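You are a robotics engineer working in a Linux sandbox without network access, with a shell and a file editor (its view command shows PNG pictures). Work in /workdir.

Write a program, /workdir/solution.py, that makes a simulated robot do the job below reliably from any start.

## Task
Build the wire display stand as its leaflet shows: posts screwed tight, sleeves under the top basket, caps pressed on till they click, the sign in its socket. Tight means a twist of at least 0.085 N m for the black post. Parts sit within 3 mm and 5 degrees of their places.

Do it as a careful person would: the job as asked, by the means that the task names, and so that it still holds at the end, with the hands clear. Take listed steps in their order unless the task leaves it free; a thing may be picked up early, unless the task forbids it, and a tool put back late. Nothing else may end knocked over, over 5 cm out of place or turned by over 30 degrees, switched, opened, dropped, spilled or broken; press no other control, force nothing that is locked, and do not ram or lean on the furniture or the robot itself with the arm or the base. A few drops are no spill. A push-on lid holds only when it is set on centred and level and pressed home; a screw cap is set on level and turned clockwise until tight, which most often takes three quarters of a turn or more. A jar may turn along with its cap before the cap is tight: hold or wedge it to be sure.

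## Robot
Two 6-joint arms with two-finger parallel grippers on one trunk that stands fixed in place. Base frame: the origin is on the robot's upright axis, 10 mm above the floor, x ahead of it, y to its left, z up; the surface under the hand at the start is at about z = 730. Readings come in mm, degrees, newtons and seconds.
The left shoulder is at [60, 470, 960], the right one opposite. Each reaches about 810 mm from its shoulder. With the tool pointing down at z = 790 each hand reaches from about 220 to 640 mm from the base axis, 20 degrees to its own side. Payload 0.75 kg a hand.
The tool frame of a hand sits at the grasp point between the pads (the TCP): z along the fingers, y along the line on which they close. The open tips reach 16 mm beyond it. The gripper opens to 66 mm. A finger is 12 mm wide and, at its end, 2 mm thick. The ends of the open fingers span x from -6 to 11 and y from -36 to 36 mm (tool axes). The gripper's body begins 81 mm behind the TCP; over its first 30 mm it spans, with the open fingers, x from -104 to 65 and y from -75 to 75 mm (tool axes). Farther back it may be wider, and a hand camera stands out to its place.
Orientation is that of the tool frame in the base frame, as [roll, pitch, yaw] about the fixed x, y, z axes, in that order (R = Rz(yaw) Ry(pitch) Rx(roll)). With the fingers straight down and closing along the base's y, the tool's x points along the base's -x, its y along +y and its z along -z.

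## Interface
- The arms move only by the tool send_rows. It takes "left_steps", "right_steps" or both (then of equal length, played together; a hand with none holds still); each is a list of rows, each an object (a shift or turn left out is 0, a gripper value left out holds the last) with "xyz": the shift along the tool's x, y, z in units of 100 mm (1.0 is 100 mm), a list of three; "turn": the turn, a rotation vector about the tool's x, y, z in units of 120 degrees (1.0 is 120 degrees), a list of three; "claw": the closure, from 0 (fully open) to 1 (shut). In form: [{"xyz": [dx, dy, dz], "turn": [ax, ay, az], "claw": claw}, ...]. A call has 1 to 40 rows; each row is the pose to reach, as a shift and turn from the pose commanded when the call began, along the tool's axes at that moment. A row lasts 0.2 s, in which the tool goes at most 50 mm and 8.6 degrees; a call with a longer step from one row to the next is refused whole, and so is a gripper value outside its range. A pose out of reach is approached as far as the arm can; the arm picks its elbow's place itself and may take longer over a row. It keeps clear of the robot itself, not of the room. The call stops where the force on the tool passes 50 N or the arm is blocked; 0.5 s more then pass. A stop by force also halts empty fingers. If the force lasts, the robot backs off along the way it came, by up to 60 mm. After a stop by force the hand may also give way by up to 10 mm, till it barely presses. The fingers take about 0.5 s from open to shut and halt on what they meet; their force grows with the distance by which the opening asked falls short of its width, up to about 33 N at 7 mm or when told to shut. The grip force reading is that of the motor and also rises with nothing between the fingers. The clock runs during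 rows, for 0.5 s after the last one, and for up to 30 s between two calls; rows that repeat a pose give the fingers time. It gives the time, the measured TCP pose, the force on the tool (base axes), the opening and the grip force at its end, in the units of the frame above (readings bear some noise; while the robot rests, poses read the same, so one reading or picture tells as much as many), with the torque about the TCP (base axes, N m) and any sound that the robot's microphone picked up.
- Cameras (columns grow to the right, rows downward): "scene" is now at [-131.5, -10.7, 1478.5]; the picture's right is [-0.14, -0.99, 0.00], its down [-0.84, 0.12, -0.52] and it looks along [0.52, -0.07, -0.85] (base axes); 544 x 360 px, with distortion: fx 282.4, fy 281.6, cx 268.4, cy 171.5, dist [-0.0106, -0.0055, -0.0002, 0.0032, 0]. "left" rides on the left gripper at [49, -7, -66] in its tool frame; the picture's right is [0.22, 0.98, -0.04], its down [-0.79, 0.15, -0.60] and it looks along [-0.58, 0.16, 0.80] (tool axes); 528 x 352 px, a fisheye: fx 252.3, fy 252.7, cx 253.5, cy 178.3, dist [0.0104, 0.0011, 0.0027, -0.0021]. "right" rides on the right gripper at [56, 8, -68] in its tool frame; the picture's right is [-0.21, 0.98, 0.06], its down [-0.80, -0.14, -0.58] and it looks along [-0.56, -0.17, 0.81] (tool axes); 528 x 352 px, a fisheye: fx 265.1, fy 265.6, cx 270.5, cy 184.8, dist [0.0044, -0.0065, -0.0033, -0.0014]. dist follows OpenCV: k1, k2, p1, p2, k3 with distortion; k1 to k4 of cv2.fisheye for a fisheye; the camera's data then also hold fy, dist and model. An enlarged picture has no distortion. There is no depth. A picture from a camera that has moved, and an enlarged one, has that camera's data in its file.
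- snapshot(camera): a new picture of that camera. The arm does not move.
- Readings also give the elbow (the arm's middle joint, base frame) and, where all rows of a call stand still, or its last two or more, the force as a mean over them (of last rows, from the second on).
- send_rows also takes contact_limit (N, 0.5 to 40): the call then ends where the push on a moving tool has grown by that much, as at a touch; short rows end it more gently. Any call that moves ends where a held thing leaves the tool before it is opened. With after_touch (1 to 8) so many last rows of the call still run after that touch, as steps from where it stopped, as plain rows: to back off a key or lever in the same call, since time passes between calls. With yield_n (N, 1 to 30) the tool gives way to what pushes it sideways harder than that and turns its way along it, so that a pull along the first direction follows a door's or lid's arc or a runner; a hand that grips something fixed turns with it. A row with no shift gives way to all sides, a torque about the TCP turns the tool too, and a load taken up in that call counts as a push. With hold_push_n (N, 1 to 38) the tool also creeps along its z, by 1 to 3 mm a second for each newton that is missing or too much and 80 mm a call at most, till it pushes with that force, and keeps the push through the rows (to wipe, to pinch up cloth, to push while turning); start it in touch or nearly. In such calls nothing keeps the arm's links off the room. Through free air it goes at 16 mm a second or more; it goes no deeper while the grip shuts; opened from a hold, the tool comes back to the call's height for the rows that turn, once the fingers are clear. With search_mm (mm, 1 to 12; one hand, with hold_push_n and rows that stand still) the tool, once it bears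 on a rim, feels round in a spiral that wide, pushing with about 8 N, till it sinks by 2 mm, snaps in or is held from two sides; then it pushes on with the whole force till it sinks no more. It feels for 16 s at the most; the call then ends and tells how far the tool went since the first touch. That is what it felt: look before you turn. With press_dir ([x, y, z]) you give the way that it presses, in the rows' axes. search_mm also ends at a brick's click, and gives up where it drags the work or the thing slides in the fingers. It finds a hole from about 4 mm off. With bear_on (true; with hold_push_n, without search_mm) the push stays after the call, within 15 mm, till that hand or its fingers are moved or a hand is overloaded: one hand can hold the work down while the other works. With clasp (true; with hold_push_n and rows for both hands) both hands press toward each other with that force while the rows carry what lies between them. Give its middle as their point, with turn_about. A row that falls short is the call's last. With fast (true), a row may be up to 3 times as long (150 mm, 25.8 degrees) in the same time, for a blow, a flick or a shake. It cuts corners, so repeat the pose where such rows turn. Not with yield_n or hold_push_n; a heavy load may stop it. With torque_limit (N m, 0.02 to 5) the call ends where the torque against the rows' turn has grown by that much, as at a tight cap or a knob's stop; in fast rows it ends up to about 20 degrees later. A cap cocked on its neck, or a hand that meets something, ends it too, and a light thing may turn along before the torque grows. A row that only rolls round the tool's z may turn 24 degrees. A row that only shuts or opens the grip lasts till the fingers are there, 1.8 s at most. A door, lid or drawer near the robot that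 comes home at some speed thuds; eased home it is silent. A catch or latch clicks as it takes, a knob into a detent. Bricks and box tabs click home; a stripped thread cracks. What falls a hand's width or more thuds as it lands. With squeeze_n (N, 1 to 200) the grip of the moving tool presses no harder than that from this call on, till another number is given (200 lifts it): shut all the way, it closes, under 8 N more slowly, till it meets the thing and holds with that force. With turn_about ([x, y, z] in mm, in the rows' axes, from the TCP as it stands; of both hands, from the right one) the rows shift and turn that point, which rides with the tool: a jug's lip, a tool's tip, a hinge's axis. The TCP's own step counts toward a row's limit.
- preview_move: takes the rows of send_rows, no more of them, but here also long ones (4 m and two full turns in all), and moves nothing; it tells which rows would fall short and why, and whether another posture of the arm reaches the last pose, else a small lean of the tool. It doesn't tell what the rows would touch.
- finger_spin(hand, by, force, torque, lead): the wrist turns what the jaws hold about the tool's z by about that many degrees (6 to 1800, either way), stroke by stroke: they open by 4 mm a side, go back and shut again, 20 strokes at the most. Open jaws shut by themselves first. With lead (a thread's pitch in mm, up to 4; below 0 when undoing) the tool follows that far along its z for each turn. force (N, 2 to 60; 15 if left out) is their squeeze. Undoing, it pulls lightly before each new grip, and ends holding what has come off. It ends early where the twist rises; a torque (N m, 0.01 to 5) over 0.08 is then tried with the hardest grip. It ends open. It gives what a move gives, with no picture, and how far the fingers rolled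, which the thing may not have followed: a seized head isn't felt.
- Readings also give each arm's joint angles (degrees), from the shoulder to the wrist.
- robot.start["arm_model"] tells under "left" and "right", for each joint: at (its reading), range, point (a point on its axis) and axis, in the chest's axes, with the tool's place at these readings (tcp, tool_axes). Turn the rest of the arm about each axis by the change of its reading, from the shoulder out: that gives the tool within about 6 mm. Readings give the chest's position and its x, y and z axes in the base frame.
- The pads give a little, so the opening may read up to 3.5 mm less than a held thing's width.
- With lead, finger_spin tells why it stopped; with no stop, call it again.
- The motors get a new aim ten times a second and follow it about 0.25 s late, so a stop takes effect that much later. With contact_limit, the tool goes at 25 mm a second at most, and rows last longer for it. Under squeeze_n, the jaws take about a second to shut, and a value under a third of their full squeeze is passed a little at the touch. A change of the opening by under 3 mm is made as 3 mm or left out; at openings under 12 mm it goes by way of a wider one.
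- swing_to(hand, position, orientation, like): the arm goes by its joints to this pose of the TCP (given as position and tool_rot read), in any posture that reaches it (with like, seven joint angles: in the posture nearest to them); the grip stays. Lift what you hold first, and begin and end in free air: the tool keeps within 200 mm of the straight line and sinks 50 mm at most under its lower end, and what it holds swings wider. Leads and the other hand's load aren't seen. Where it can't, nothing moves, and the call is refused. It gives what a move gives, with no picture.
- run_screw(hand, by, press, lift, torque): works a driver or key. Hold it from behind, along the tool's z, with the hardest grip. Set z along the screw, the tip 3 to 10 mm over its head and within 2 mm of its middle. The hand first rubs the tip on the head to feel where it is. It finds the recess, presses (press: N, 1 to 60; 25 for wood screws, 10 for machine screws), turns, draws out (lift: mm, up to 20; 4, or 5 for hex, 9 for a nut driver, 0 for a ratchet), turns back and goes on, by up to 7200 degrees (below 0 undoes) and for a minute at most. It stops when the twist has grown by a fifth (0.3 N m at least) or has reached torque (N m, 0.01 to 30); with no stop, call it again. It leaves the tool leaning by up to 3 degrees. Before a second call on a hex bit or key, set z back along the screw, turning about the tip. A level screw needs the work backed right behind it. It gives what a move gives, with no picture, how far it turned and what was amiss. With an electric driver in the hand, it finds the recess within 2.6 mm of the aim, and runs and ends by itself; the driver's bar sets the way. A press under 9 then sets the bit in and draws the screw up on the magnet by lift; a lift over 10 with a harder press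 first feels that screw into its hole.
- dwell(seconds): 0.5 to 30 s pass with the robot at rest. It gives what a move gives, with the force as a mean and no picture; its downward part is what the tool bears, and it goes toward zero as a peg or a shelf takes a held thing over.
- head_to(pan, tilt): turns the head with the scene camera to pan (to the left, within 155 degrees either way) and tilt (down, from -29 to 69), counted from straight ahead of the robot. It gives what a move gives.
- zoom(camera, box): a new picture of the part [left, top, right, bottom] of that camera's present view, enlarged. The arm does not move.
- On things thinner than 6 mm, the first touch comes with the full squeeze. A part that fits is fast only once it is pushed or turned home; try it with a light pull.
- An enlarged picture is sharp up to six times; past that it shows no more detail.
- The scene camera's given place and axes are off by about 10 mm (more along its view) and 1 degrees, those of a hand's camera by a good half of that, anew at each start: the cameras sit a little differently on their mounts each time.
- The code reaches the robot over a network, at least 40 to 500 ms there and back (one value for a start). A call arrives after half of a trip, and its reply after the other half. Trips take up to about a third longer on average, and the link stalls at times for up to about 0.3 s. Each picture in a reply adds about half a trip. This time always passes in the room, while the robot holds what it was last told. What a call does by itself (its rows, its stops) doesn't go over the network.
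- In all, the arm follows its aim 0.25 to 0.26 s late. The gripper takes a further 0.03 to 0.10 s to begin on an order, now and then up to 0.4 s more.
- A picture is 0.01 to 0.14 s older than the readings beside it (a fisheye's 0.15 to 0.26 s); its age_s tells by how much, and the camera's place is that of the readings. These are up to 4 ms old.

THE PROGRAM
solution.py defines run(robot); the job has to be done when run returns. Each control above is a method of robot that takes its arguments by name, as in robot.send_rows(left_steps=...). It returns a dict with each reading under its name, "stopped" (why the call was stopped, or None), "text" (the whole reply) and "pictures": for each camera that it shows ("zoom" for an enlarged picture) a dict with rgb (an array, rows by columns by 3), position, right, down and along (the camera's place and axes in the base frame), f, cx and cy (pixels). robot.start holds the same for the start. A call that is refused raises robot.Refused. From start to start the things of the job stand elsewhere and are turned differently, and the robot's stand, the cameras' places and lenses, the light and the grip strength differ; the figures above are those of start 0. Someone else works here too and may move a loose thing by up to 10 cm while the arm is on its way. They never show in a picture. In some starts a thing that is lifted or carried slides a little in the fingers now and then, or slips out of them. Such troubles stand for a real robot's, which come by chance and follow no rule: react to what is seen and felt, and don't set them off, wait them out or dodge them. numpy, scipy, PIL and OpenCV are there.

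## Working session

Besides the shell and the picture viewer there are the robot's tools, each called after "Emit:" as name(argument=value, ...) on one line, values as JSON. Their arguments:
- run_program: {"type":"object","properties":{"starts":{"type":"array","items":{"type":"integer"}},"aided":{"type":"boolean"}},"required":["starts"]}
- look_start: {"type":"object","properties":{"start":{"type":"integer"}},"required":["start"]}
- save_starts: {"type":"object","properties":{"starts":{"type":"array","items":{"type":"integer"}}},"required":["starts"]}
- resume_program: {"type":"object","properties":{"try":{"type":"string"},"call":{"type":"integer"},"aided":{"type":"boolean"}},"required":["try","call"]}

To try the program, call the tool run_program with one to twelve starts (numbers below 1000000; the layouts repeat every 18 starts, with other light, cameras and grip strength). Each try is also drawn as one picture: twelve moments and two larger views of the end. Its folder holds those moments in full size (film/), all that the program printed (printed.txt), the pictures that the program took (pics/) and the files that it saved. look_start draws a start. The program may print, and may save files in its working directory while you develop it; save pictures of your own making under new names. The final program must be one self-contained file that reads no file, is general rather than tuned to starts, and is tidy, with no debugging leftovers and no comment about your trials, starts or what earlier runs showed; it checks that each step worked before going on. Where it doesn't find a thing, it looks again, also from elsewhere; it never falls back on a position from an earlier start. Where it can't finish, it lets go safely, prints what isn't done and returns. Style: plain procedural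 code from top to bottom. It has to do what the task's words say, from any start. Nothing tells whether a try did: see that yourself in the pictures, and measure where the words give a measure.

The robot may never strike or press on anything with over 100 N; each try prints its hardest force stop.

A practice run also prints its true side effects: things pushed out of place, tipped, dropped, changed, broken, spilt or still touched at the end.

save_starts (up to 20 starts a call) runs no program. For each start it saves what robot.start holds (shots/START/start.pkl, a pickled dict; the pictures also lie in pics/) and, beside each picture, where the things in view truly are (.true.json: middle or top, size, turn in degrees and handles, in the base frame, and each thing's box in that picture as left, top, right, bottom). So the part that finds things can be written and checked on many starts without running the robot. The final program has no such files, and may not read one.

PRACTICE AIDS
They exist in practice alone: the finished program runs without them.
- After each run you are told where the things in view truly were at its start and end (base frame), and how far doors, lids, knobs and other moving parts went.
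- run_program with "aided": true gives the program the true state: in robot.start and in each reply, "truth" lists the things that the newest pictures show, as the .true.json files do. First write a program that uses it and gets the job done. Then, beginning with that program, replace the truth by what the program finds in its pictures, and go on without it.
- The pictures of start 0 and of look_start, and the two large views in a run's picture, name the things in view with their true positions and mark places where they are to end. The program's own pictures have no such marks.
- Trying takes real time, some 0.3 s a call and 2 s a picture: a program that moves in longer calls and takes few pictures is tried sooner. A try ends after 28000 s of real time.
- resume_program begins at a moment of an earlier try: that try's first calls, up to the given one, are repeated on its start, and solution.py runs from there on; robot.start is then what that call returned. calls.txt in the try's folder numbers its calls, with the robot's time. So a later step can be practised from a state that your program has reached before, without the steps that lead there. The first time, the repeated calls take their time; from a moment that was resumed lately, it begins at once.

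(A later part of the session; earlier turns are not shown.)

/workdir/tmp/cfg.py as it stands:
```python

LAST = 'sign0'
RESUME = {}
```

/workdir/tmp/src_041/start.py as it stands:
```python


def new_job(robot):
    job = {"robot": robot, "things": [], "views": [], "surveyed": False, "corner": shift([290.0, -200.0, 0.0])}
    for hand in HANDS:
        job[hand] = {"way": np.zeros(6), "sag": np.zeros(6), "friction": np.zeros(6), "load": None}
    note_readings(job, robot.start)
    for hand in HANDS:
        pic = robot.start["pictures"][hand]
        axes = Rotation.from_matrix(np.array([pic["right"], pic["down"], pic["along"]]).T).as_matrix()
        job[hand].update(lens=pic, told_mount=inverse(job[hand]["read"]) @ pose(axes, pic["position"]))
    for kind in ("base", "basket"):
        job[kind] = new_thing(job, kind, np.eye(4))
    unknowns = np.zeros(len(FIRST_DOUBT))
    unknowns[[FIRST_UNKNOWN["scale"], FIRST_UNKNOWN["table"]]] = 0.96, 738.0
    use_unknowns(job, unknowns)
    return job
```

```bash
cd /workdir; wc src/*.py; cat mk.py exp/main.py build.sh
```

```text
   220   1514  12805 src/calib.py
    55    330   2791 src/devlog.py
   190    871   6476 src/kin.py
   203   1233   9880 src/motion.py
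   278   2306  17644 src/plan.py
   111    703   4756 src/shapes.py
   520   3163  25675 src/skills.py
   111    751   5720 src/space.py
    69    375   3287 src/start.py
   329   1957  16480 src/steps.py
   224   1371  11376 src/survey.py
   350   2536  19817 src/vis.py
    57    468   3255 src/world.py
  2717  17578 139962 total
"""mk.py LAST [run:mark ...]  -> builds solution.py (dev) and prints the resume arguments"""
import sys,pickle,base64,subprocess,re
last=sys.argv[1]; R={}
for a in sys.argv[2:]:
    run,m=a.split(':'); n,blob=pickle.load(open(f'runs/{run}/extra.pkl','rb'))['marks'][m]
    log=pickle.load(open(f'runs/{run}/log.pkl','rb')); r=[x[3] for x in log if x[0]<=n and 'left_position' in x[3]][-1]
    total=max(int(l.split()[0].rstrip('.:')) for l in open(f'runs/{run}/calls.txt') if re.match(r'\s*\d+',l))
    import zlib; j=pickle.loads(zlib.decompress(blob)); j.pop('inland',0); blob=zlib.compress(pickle.dumps(j))
    R[(r['t'],*r['left_position'],*r['right_position'])]=(m,base64.b64encode(blob).decode())
    print(run,'call',total-sum(x[0]>n and 'refused' not in x[3] for x in log))
open('tmp/cfg.py','w').write('\nLAST = %r\nRESUME = %r\n'%(last,R))
subprocess.run(['./build.sh','tmp/cfg.py','exp/main.py']+['exp/x.py']*(last=='x'))


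NAMES = ["cal", "survey", "place", "park", "uncover", "base", "layout"] + ["%s%d" % d for _, _, d in STEPS[7:]]
def trace(job):
    import sys
    note(job, "TROUBLE", " > ".join(f.name for f in traceback.extract_tb(sys.exc_info()[2])[1:]), traceback.format_exc().splitlines()[-1][:200])
    job["troubles"] = job.get("troubles", 0) + 1
    if job["troubles"] > 7: raise RuntimeError("too many troubles")
def leaflet(job):
    target = np.array([770.0, job["base"]["pose"][1, 3], job["table"] + 150]); park(job, "right")
    q, cams = viewpoints(job, "left", target, (330, 380, 430), (-30, 0, 30))
    travel(job, "left", q[np.argmin(unit(cams - target)[:, 0] + length(cams - target) / 2000)])
    note(job, "leaflet", take_picture(job, "left", around(shift(target), 10, 230, 140))["n"])
def run(robot):
    first = 0
    if RESUME:
        key = min(RESUME, key=lambda k: abs(k[0] - robot.start["t"]) + np.abs(np.array(k[1:]) - (list(robot.start["left_position"]) + list(robot.start["right_position"]))).sum())
        name, blob = RESUME[key]
        job = thaw(robot, base64.b64decode(blob)); note_readings(job, robot.start); job["troubles"] = 0
        first = NAMES.index(name.split("-")[-1]) + ("-" not in name)
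    else:
        job = new_job(robot)
        if carry_out(job, STEPS[:2]): return
        succeeds(job, leaflet); first = 2
    if LAST == 'x': return experiment(job)
    undone = carry_out(job, STEPS[first:NAMES.index(LAST) + 1])
    succeeds(job, draw_back)
    print("undone: " + undone[0][0] if undone else "DONE", job["unsure"])
#!/bin/bash
# usage: build.sh main-file   (dev build)
cd /workdir; : > tmp/lib.py
for f in kin motion shapes space world vis calib survey plan skills steps start; do [ -f src/$f.py ] && cat src/$f.py >> tmp/lib.py; done
cat tmp/lib.py "$@" src/devlog.py > solution.py; python -c "import ast;ast.parse(open('solution.py').read())"
```

```bash
cd /workdir; cat src/start.py src/steps.py
```

```text
# ---------------------------------------------------------------- the whole job

ATTEMPTS = 6
STEPS = [("find how the arms and cameras stand", calibrate, ()), ("find the parts", survey, ()),
         ("choose the work place", make_room, ()), ("lay the basket aside", park_basket, ()),
         ("free the parts behind the sign", uncover_parts, ()), ("bring the base to the work place", slide_base, ()),
         ("lay out the small parts", lay_out_parts, ())]
STEPS += [("fit %s %d" % (kind, count + 1) if kind in ROUND else "fit the " + kind, fit_part, (kind, corner))
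          for kind in ("post", "sleeve", "basket", "cap", "sign") for count, corner in enumerate(CORNER_ORDER[:WANTED.get(kind, 1)])]


def new_job(robot):
    """All that is known of the arms and the things. A thing is lost, loose, held, parked, placed, seated or fitted."""
    kinds = ["base", "basket"] + [kind for kind, count in WANTED.items() for _ in range(count)]
    things = [{"kind": kind, "pose": np.eye(4), "state": "lost" if kind in WANTED else "loose", "doubt": doubt_of(0.3, 1.0)}
              for kind in kinds]
    job = {"robot": robot, "things": things, "base": things[0], "basket": things[1], "at hand": things[0], "fixtures": [],
           "views": [], "surveyed": False, "begun": False, "corner": shift([290.0, -200.0, 0.0]),
           "attempt": 0, "chance": np.random.default_rng(4), "unsure": []}
    for hand in HANDS:
        job[hand] = {"way": np.zeros(6), "sag": np.zeros(6), "friction": np.zeros(6), "load": None, "asked": FULL_OPENING}
    note_readings(job, robot.start)
    for hand in HANDS:
        pic = robot.start["pictures"][hand]
        axes = Rotation.from_matrix(np.array([pic["right"], pic["down"], pic["along"]]).T).as_matrix()
        job[hand].update(lens=pic, told_mount=inverse(job[hand]["read"]) @ pose(axes, pic["position"]), aim=job[hand]["q"])
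    unknowns = np.zeros(len(FIRST_DOUBT))
    unknowns[[FIRST_UNKNOWN["scale"], FIRST_UNKNOWN["table"]]] = 0.96, 738.0
    use_unknowns(job, unknowns)
    return job


def succeeds(job, action, *details):
    """Do something, and say what went wrong if it cannot be done."""
    try:
        action(job, *details)
        return True
    except (Trouble, job["robot"].Refused, ValueError) as trouble:
        print("Setback: %s." % trouble)
        trace(job)  #dev
        return False


def carry_out(job, steps):
    """Take the steps in turn, each again after a setback. Returns those that are left undone."""
    for number, (text, step, details) in enumerate(steps):
        for attempt in range(ATTEMPTS):
            job["attempt"] = attempt
            if (not attempt or succeeds(job, recover)) and succeeds(job, step, *details):
                mark(job, NAMES[[one[0] for one in STEPS].index(text)])  #dev
                break
        else:
            succeeds(job, draw_back)
            succeeds(job, empty_hands)
            return steps[number:]
    return []


def run(robot):
    job = new_job(robot)
    undone = carry_out(job, STEPS)
    for _ in range(3):
        if succeeds(job, draw_back):
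            break
    for doubt in job["unsure"]:
        print("Not sure: %s." % doubt)
    print("Not done: %s." % "; ".join(text for text, _, _ in undone) if undone else "The stand is built.")


# ---------------------------------------------------------------- finding things again

def find_shelf(job, shelf, reach):
    """Search for a shelf round the place where it was. Tells whether it was found."""
    hand, kind, state = nearer_hand(job, shelf), shelf["kind"], shelf["state"]
    heights = job["table"] + np.array([0, 20, 40]) if state == "lost" else shelf["pose"][2, 3:]
    set_grip(job, hand, FULL_OPENING)
    face(job, hand, np.append(shelf["pose"][:2, 3], heights[0]), reach + np.array([220, 270, 330]), things=job["things"])
    pic = take_picture(job, hand)
    x, y, z, turn = grid(*[np.arange(-reach, reach + 1, 8)] * 2, heights, np.arange(-36, 37, 6)).T
    guesses = pose(rot_z(yaw_of(shelf["pose"]) + turn), np.stack([x, y, z], -1) + shelf["pose"][:3, 3] * [1, 1, 0])
    others = [job["base"]] if kind == "basket" else in_state([job["basket"]], "loose", "held")
    hidden = covered_by(job, pic, others)
    found = search_shelf(pic, rods_of(job, kind), inverse(pic["pose"]) @ guesses, hidden, (6, 5, 4, 3, 2.5, 2, 1.5))
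    frames = [inverse(pic["pose"]) @ shelf["pose"]] + [found @ shift([k * WIRE_PITCH * job["scale"], 0, 0]) for k in (0, 1, -1)]
    fit = max((fit_shelf(job, pic, kind, frame, hidden=hidden) for frame in frames), key=lambda fit: fit["share"])
    frame = pic["pose"] @ fit["pose"]
    note(job, "shelf", kind, fit["share"], pose_gap(frame, shelf["pose"]))  #dev
    if fit["share"] < 0.5:
        return False
    set_pose(job, shelf, frame if kind == "basket" else pose(rot_z(yaw_of(frame)), [*frame[:2, 3], job["table"]]))
    shelf["doubt"] = doubt_of(1.0, 3.0) if kind == "basket" else doubt_of((0.3, 0.3, 1.0), (3, 3, 1.5))
    seen = look(job, [hand], [shelf], outer_points(job, shelf))[0]
    if seen and kind == "basket":
        on_base = inverse(job["base"]["pose"]) @ shelf["pose"]
        shelf["state"] = "parked" if length(on_base[:2, 3]) < 70 and on_base[2, 3] > 30 and tilt_of(on_base) < 5 else "loose"
    return seen


def resting_poses(job, part):
    """The ways in which a part may stand or lie where it is."""
    frame = part["pose"]
    centre = outer_points(job, part).mean(0)
    rots = [frame[:3, :3]]
    if part["kind"] == "post" and tilt_of(frame) > 45:
        rots.append(frame[:3, :3] @ rot_x(180.0))
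    if part["kind"] in ("sleeve", "cap") and part["state"] == "loose":
        rots = [np.eye(3), rot_x(180.0), *rot_z(np.arange(0, 360, 30)) @ rot_x(90.0 + 9 * (part["kind"] == "sleeve"))]
    return pose(np.array(rots), centre) @ shift(-apply(inverse(frame), centre))


def identify(job, part):
    """Look closely at a part's place from two sides, and find how it stands or lies. If it is not there, it is lost."""
    hand, state, frames, points = nearer_hand(job, part), part["state"], resting_poses(job, part), outer_points(job, part)
    set_grip(job, hand, FULL_OPENING)
    cameras, pics, choices = [], [], []
    for _ in range(2):
        cameras.append(face(job, hand, points.mean(0), close_distances(points), cameras, [part]))
        pics.append(take_picture(job, hand, points))
    part["state"] = "lost"
    for frame in frames:
        middle = shift(-apply(inverse(frame), points.mean(0)))
        first = measure(job, pics[0], dict(part, pose=frame), doubt_of(3.0 if abs(frame[2, 2]) > 0.7 else 9.0, 4.0, middle))
        second = measure(job, pics[1], dict(part, pose=first["pose"]), doubt_of(3.0, 2.5, middle))
        choices.append((np.mean([fit["share"] * (fit["count"] > 20) for fit in (first, second)]) + 0.02 * frame[2, 2], second["pose"]))
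    share, frame = max(choices, key=lambda choice: choice[0])
    note(job, "identify", part["kind"], np.array([choice[0] for choice in choices]), frame[:3, 3], tilt_of(frame))  #dev
    if share > (0.6 if part["kind"] in ("sleeve", "cap") else 0.45):
        part.update(state=state, pose=frame, doubt=doubt_of(2.0, 1.5))
        observe(job, pics, [part])


def search_table(job):
    """Survey the table anew, and have a close look at each part that turns up in a new place."""
    sure = [(part["kind"], part["pose"]) for part in in_state(things_of(job, *WANTED), "loose")]
    last_seen = np.mean([part["pose"][:2, 3] for part in in_state(job["things"], "lost")], axis=0)
    places = np.vstack([places_to_see(job), np.clip(last_seen + grid((-50, 50), (-50, 50)), (330, job["corner"][1, 3] + 60), (680, 500))])
    views, cameras, ruled_out = [], [], {kind: [] for kind in WANTED}
    for turn in range(6):
        if turn % 2 == 0:
            job["surveyed"] = False
            views += look_over(job, places, cameras)
            job["surveyed"] = True
        read_views(job, views, ruled_out)
        for part in in_state(things_of(job, *WANTED), "loose"):
            same = [frame for kind, frame in sure if kind == part["kind"] and length(frame[:3, 3] - part["pose"][:3, 3]) < 5]
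            if same:
                part["pose"] = same[0]
                continue
            identify(job, part)
            if part["state"] == "lost":
                ruled_out[part["kind"]].append(part["pose"])
            else:
                sure.append((part["kind"], part["pose"]))
        if not in_state(job["things"], "lost"):
            return
    raise Trouble("the %s is nowhere to be seen" % in_state(job["things"], "lost")[0]["kind"])


def draw_back(job):
    """Bring both hands clear of the work. They keep what they carry, and let go of all else."""
    for hand in HANDS:
        thing = job[hand]["load"]
        job[hand]["push"] = 0.0
        if thing:
            set_grip(job, hand, 0.0)
        if thing is job["base"]:
            let_go(job, hand, "loose")
        elif thing and not is_gripping(job, hand, thing["kind"]):
            let_go(job, hand, "lost")
        elif not thing and job[hand]["asked"] == 0:
            set_grip(job, hand, job[hand]["width"] + 12)
    for hand in sorted(HANDS, key=lambda hand: bool(job[hand]["load"])):
        for _ in range(4):
            if free_room(job, hand, true_joints(job, hand), hand_balls(job, hand), obstacles(job)) < 8:
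                glide(job, hand, shift(22 * UP) @ true_tool(job, hand), 5.0, learn=False)
        park(job, hand)


def recover(job):
    """After a step has gone wrong, draw back and see how things stand now."""
    job["surveyed"] = job["begun"]
    draw_back(job)
    if not job["begun"]:
        return
    for shelf in [job["base"]] + in_state([job["basket"]], "loose", "parked", "lost"):
        if not find_shelf(job, shelf, 120):
            raise Trouble("the %s is nowhere to be seen" % shelf["kind"])
    part = job["at hand"]
    if part["kind"] in WANTED and part["state"] in ("loose", "placed", "seated"):
        identify(job, part)
    if in_state(job["things"], "lost"):
        empty_hands(job)
        search_table(job)


# ---------------------------------------------------------------- the steps of the job

CORNER_ORDER = (0, 3, 1, 2)


def make_room(job):
    """Choose the work place. If the posts' holder leaves none, push its near end a little aside."""
    if choose_work_place(job):
        return
    if not job.get("made room"):
        posts = sorted(things_of(job, "post"), key=lambda post: post["pose"][0, 3])
        drag_by(job, posts[1], 36 * unit(np.cross(UP, posts[-1]["pose"][:3, 3] - posts[0]["pose"][:3, 3])))
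        job["made room"] = True
        park(job, "left")
        for post in posts:
            post["state"] = "lost"
        search_table(job)
    if not choose_work_place(job):
        raise Trouble("there is no place for the base where the hands reach all its corners")


def relay(job, thing, plan):
    if plan["cost"] == np.inf:
        raise Trouble("no hand can move the %s as it has to" % thing["kind"])
    take(job, plan["hand"], thing, plan["tool"])
    put(job, plan["hand"], plan["spot"])


def park_basket(job):
    """The basket lies where the hands reach best, so it is laid across the base, clear of the studs, till its turn comes."""
    base, basket = job["base"], job["basket"]
    empty_hands(job)
    for _ in range(3):
        studs = placed_balls(base["pose"], np.insert(CORNERS + UP * STUD_FOOT, 3, 0.0, axis=1) * job["scale"])
        if basket["state"] == "parked" and ball_gaps(studs, thing_prisms(job, "basket", basket["pose"])).min() > 32:
            job["parking"] = inverse(base["pose"]) @ basket["pose"]
            return
        plan = plan_parking(job)
        job["parking"] = inverse(base["pose"]) @ plan["spot"]
        relay(job, basket, plan)
    raise Trouble("the basket does not stay across the base")


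def shift_board(job, way):
    """Slide the board by the sign that stands in it; the parts on it go along."""
    sign = things_of(job, "sign")[0]
    riders = [part for part in in_state(things_of(job, "sleeve", "cap"), "loose") if off_board(job, part["pose"][:3, 3]) < -3]
    unsettle(sign, 2.5, (20, 3, 1))
    if not inspect(job, nearer_hand(job, sign), [sign]):
        raise Trouble("the sign is not where it was")
    went = drag_by(job, sign, way)
    note(job, "board", way, went)  #dev
    for thing in riders + [job["board"]]:
        thing["pose"] = shift(went) @ thing["pose"]
    for part in riders:
        unsettle(part, 0.0, (4, 4, 0))
    return went


def move_parts(job, reserved, is_in_way):
    """Carry the small parts that are in the way to free spots outside the reserved room."""
    for kind in ("sleeve", "cap"):
        for part, corner, _ in pairings(job, kind, CORNER_ORDER):
            if is_in_way(part, ball_gaps(placed_balls(part["pose"], thing_balls(job, kind)), reserved).min()):
                note(job, "move", kind, part["pose"][:3, 3])  #dev
                relay(job, part, plan_relay(job, part, seat_costs(job, kind, corner), reserved + base_lane(job)))


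def base_lane(job):
    """The room that the base needs on its way to its work place."""
    path = plan_slide(job, obstacles(job, things_of(job, "base", "basket", "sleeve", "cap")))["path"]
    return [one for frame in path[::2] for one in thing_prisms(job, "basket", frame)]


def taking_cost(job, part, later=False):
    prisms = later_obstacles(job, part["kind"], [part]) if later else obstacles(job, [part])
    return least_costs(job, part["kind"], part["pose"], prisms).min()


def uncover_parts(job):
    """Where the sign keeps the hands from a part behind it, draw the board forward, take the part out and push the board back."""
    empty_hands(job)
    sign, board = things_of(job, "sign")[0], job["board"]
    covered = [part for part in things_of(job, "sleeve", "cap")
               if 0 < part["pose"][0, 3] - sign["pose"][0, 3] < 130 and taking_cost(job, part) > 2 * RELAY_COST]
    if covered and "board home" not in job:
        way = -42 * unit(sign["pose"][:3, 1] * [1, 1, 0] * np.sign(sign["pose"][0, 1]))
        lane = [box_in(shift(way) @ board["pose"], (0, 0), board["boxes"][0][1], 0, 0, 12)]
        move_parts(job, lane, lambda part, gap: gap < 0 and off_board(job, part["pose"][:3, 3]) > -3
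                   and off_board(job, part["pose"][:3, 3] - way) < off_board(job, part["pose"][:3, 3]) - 2)
        home = board["pose"]
        shift_board(job, way)
        job.update({"board home": home, "covered": [part["pose"] for part in covered]})
    if "board home" in job:
        lane = [box_in(frame, (0, 0), board["boxes"][0][1], 0, 0, 12) for frame in (board["pose"], job["board home"])]
        move_parts(job, lane, lambda part, gap: any(length(part["pose"][:3, 3] - frame[:3, 3]) < 15 for frame in job["covered"]))
        shift_board(job, pose_gap(job["board home"], board["pose"])[:3])


def drag_base(job):
    """Slide the base toward its work place by one end; at that reach it is too heavy to lift."""
    base, basket = job["base"], job["basket"]
    plan = plan_slide(job, obstacles(job, [base, basket]))
    if plan["cost"] == np.inf:
        raise Trouble("the base cannot be slid to its work place")
    hand = plan["hand"]
    take_hold(job, hand, base, plan["tool"])
    joints = [true_joints(job, hand)]
    for tool in plan["path"][2::2] @ inverse(base["held"]):
        tool[2, 3] = true_tool(job, hand)[2, 3] + 1.0
        joints += straight_joints(hand, joints[-1], tool, 6.0)
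    if not follow(job, hand, joints[1:], learn=False):
        raise Trouble("the base is stuck")
    settle(job, hand, tool, within=2.0, height=3.0, tries=3)
    note(job, "dragged", hand, job[hand]["width"])  #dev
    let_go(job, hand, "loose")
    rise(job, hand, LIFT["base"])
    if not (find_shelf(job, base, 48) and find_shelf(job, basket, 48)):
        raise Trouble("the base is not where it was slid to")
    note(job, "slid", pose_gap(job["work"], base["pose"]), pose_gap(base["pose"] @ job["parking"], basket["pose"]))  #dev


def slide_base(job):
    """Clear the base's way and bring it to its work place, in as many goes as it takes."""
    base = job["base"]
    for go in range(6):
        park_basket(job)
        missing = length(apply(base["pose"], CORNERS) - apply(job["work"], CORNERS)).max()
        if missing < 4 + 3 * go and upright_costs(job, base["pose"]).min(0).max() < np.inf:
            base["state"], job["work"] = "fitted", base["pose"]
            return
        move_parts(job, base_lane(job), lambda part, gap: gap < 8 or taking_cost(job, part, True) > taking_cost(job, part) + RELAY_COST)
        drag_base(job)
    raise Trouble("the base does not come to its work place")


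def lay_out_parts(job):
    """Move the small parts that could not be carried to the stand from where they are."""
    empty_hands(job)
    for kind in ("sleeve", "cap"):
        for part, corner, cost in pairings(job, kind, CORNER_ORDER):
            if cost > 1.5 * RELAY_COST:
                plan = plan_relay(job, part, seat_costs(job, kind, corner))
                note(job, "lay out", kind, corner, cost, plan["cost"])  #dev
                if plan["cost"] < cost - 2:
                    relay(job, part, plan)


def fetch(job, kind, corner):
    """Get a part for this corner in hand, by way of a spot on the table if need be."""
    if kind in ROUND:
        done = [part["corner"] for part in in_state(things_of(job, kind), "fitted")]
        thing = next(part for part, k, _ in pairings(job, kind, [k for k in CORNER_ORDER if k not in done]) if k == corner)
    else:
        thing = things_of(job, kind)[0]
    job["at hand"] = thing
    if kind == "sign":
        unsettle(thing, 2.5, (20, 3, 1))
        if not inspect(job, nearer_hand(job, thing), [thing]):
            raise Trouble("the sign is not where it was")
    onward = seat_costs(job, kind, corner if kind in ROUND else None)
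    for _ in range(3):
        plan = plan_fetch(job, thing, onward, obstacles(job, [thing]), kind == "sign")
        note(job, "fetch", kind, corner, plan["hand"], plan["cost"], 180 - tilt_of(plan["tool"]))  #dev
        if plan["cost"] < np.inf:
            take(job, plan["hand"], thing, plan["tool"])
            return
        if kind in ROUND:
            relay(job, thing, plan_relay(job, thing, onward))
    raise Trouble("no hand can bring the %s to the stand" % kind)


def loaded_hand(job):
    return next(hand for hand in HANDS if job[hand]["load"])


def fit_part(job, kind, corner=0):
    """Bring a part to its seat and make it fast, going on from wherever an earlier attempt has left it."""
    parts = things_of(job, kind)
    if kind in ROUND and job["attempt"] % 2 == 0:
        empty_hands(job)
    if not in_state(parts, "held", "placed", "seated"):
        fetch(job, kind, corner)
        mark(job, "has-%s%d" % (kind, corner))  #dev
    if in_state(parts, "held"):
        if kind == "sign" and leaving_costs(job, loaded_hand(job), seat(job, kind), ENTRY[kind] + LOOK_GAP, obstacles(job))[1].min() > 15:
            pass_on(job, loaded_hand(job), seat_costs(job, kind))
        insert(job, loaded_hand(job), corner)
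        mark(job, "on-%s%d" % (kind, corner))  #dev
    thing = in_state(parts, "placed", "seated")[0]
    if thing["state"] == "placed" and not is_on_seat(job, thing, 3.5 * (kind in ("post", "cap"))):
        thing["state"] = "loose"
        raise Trouble("the %s has not come onto its seat" % kind)
    thing["state"] = "seated"
    if kind == "post":
        screw_in(job, thing)
    if kind == "cap":
        press_home(job, thing)
    if not is_on_seat(job, thing):
        raise Trouble("the %s does not sit right" % kind)
    thing.update(state="fitted", pose=seat(job, kind, corner) if kind in ROUND else thing["pose"])
```

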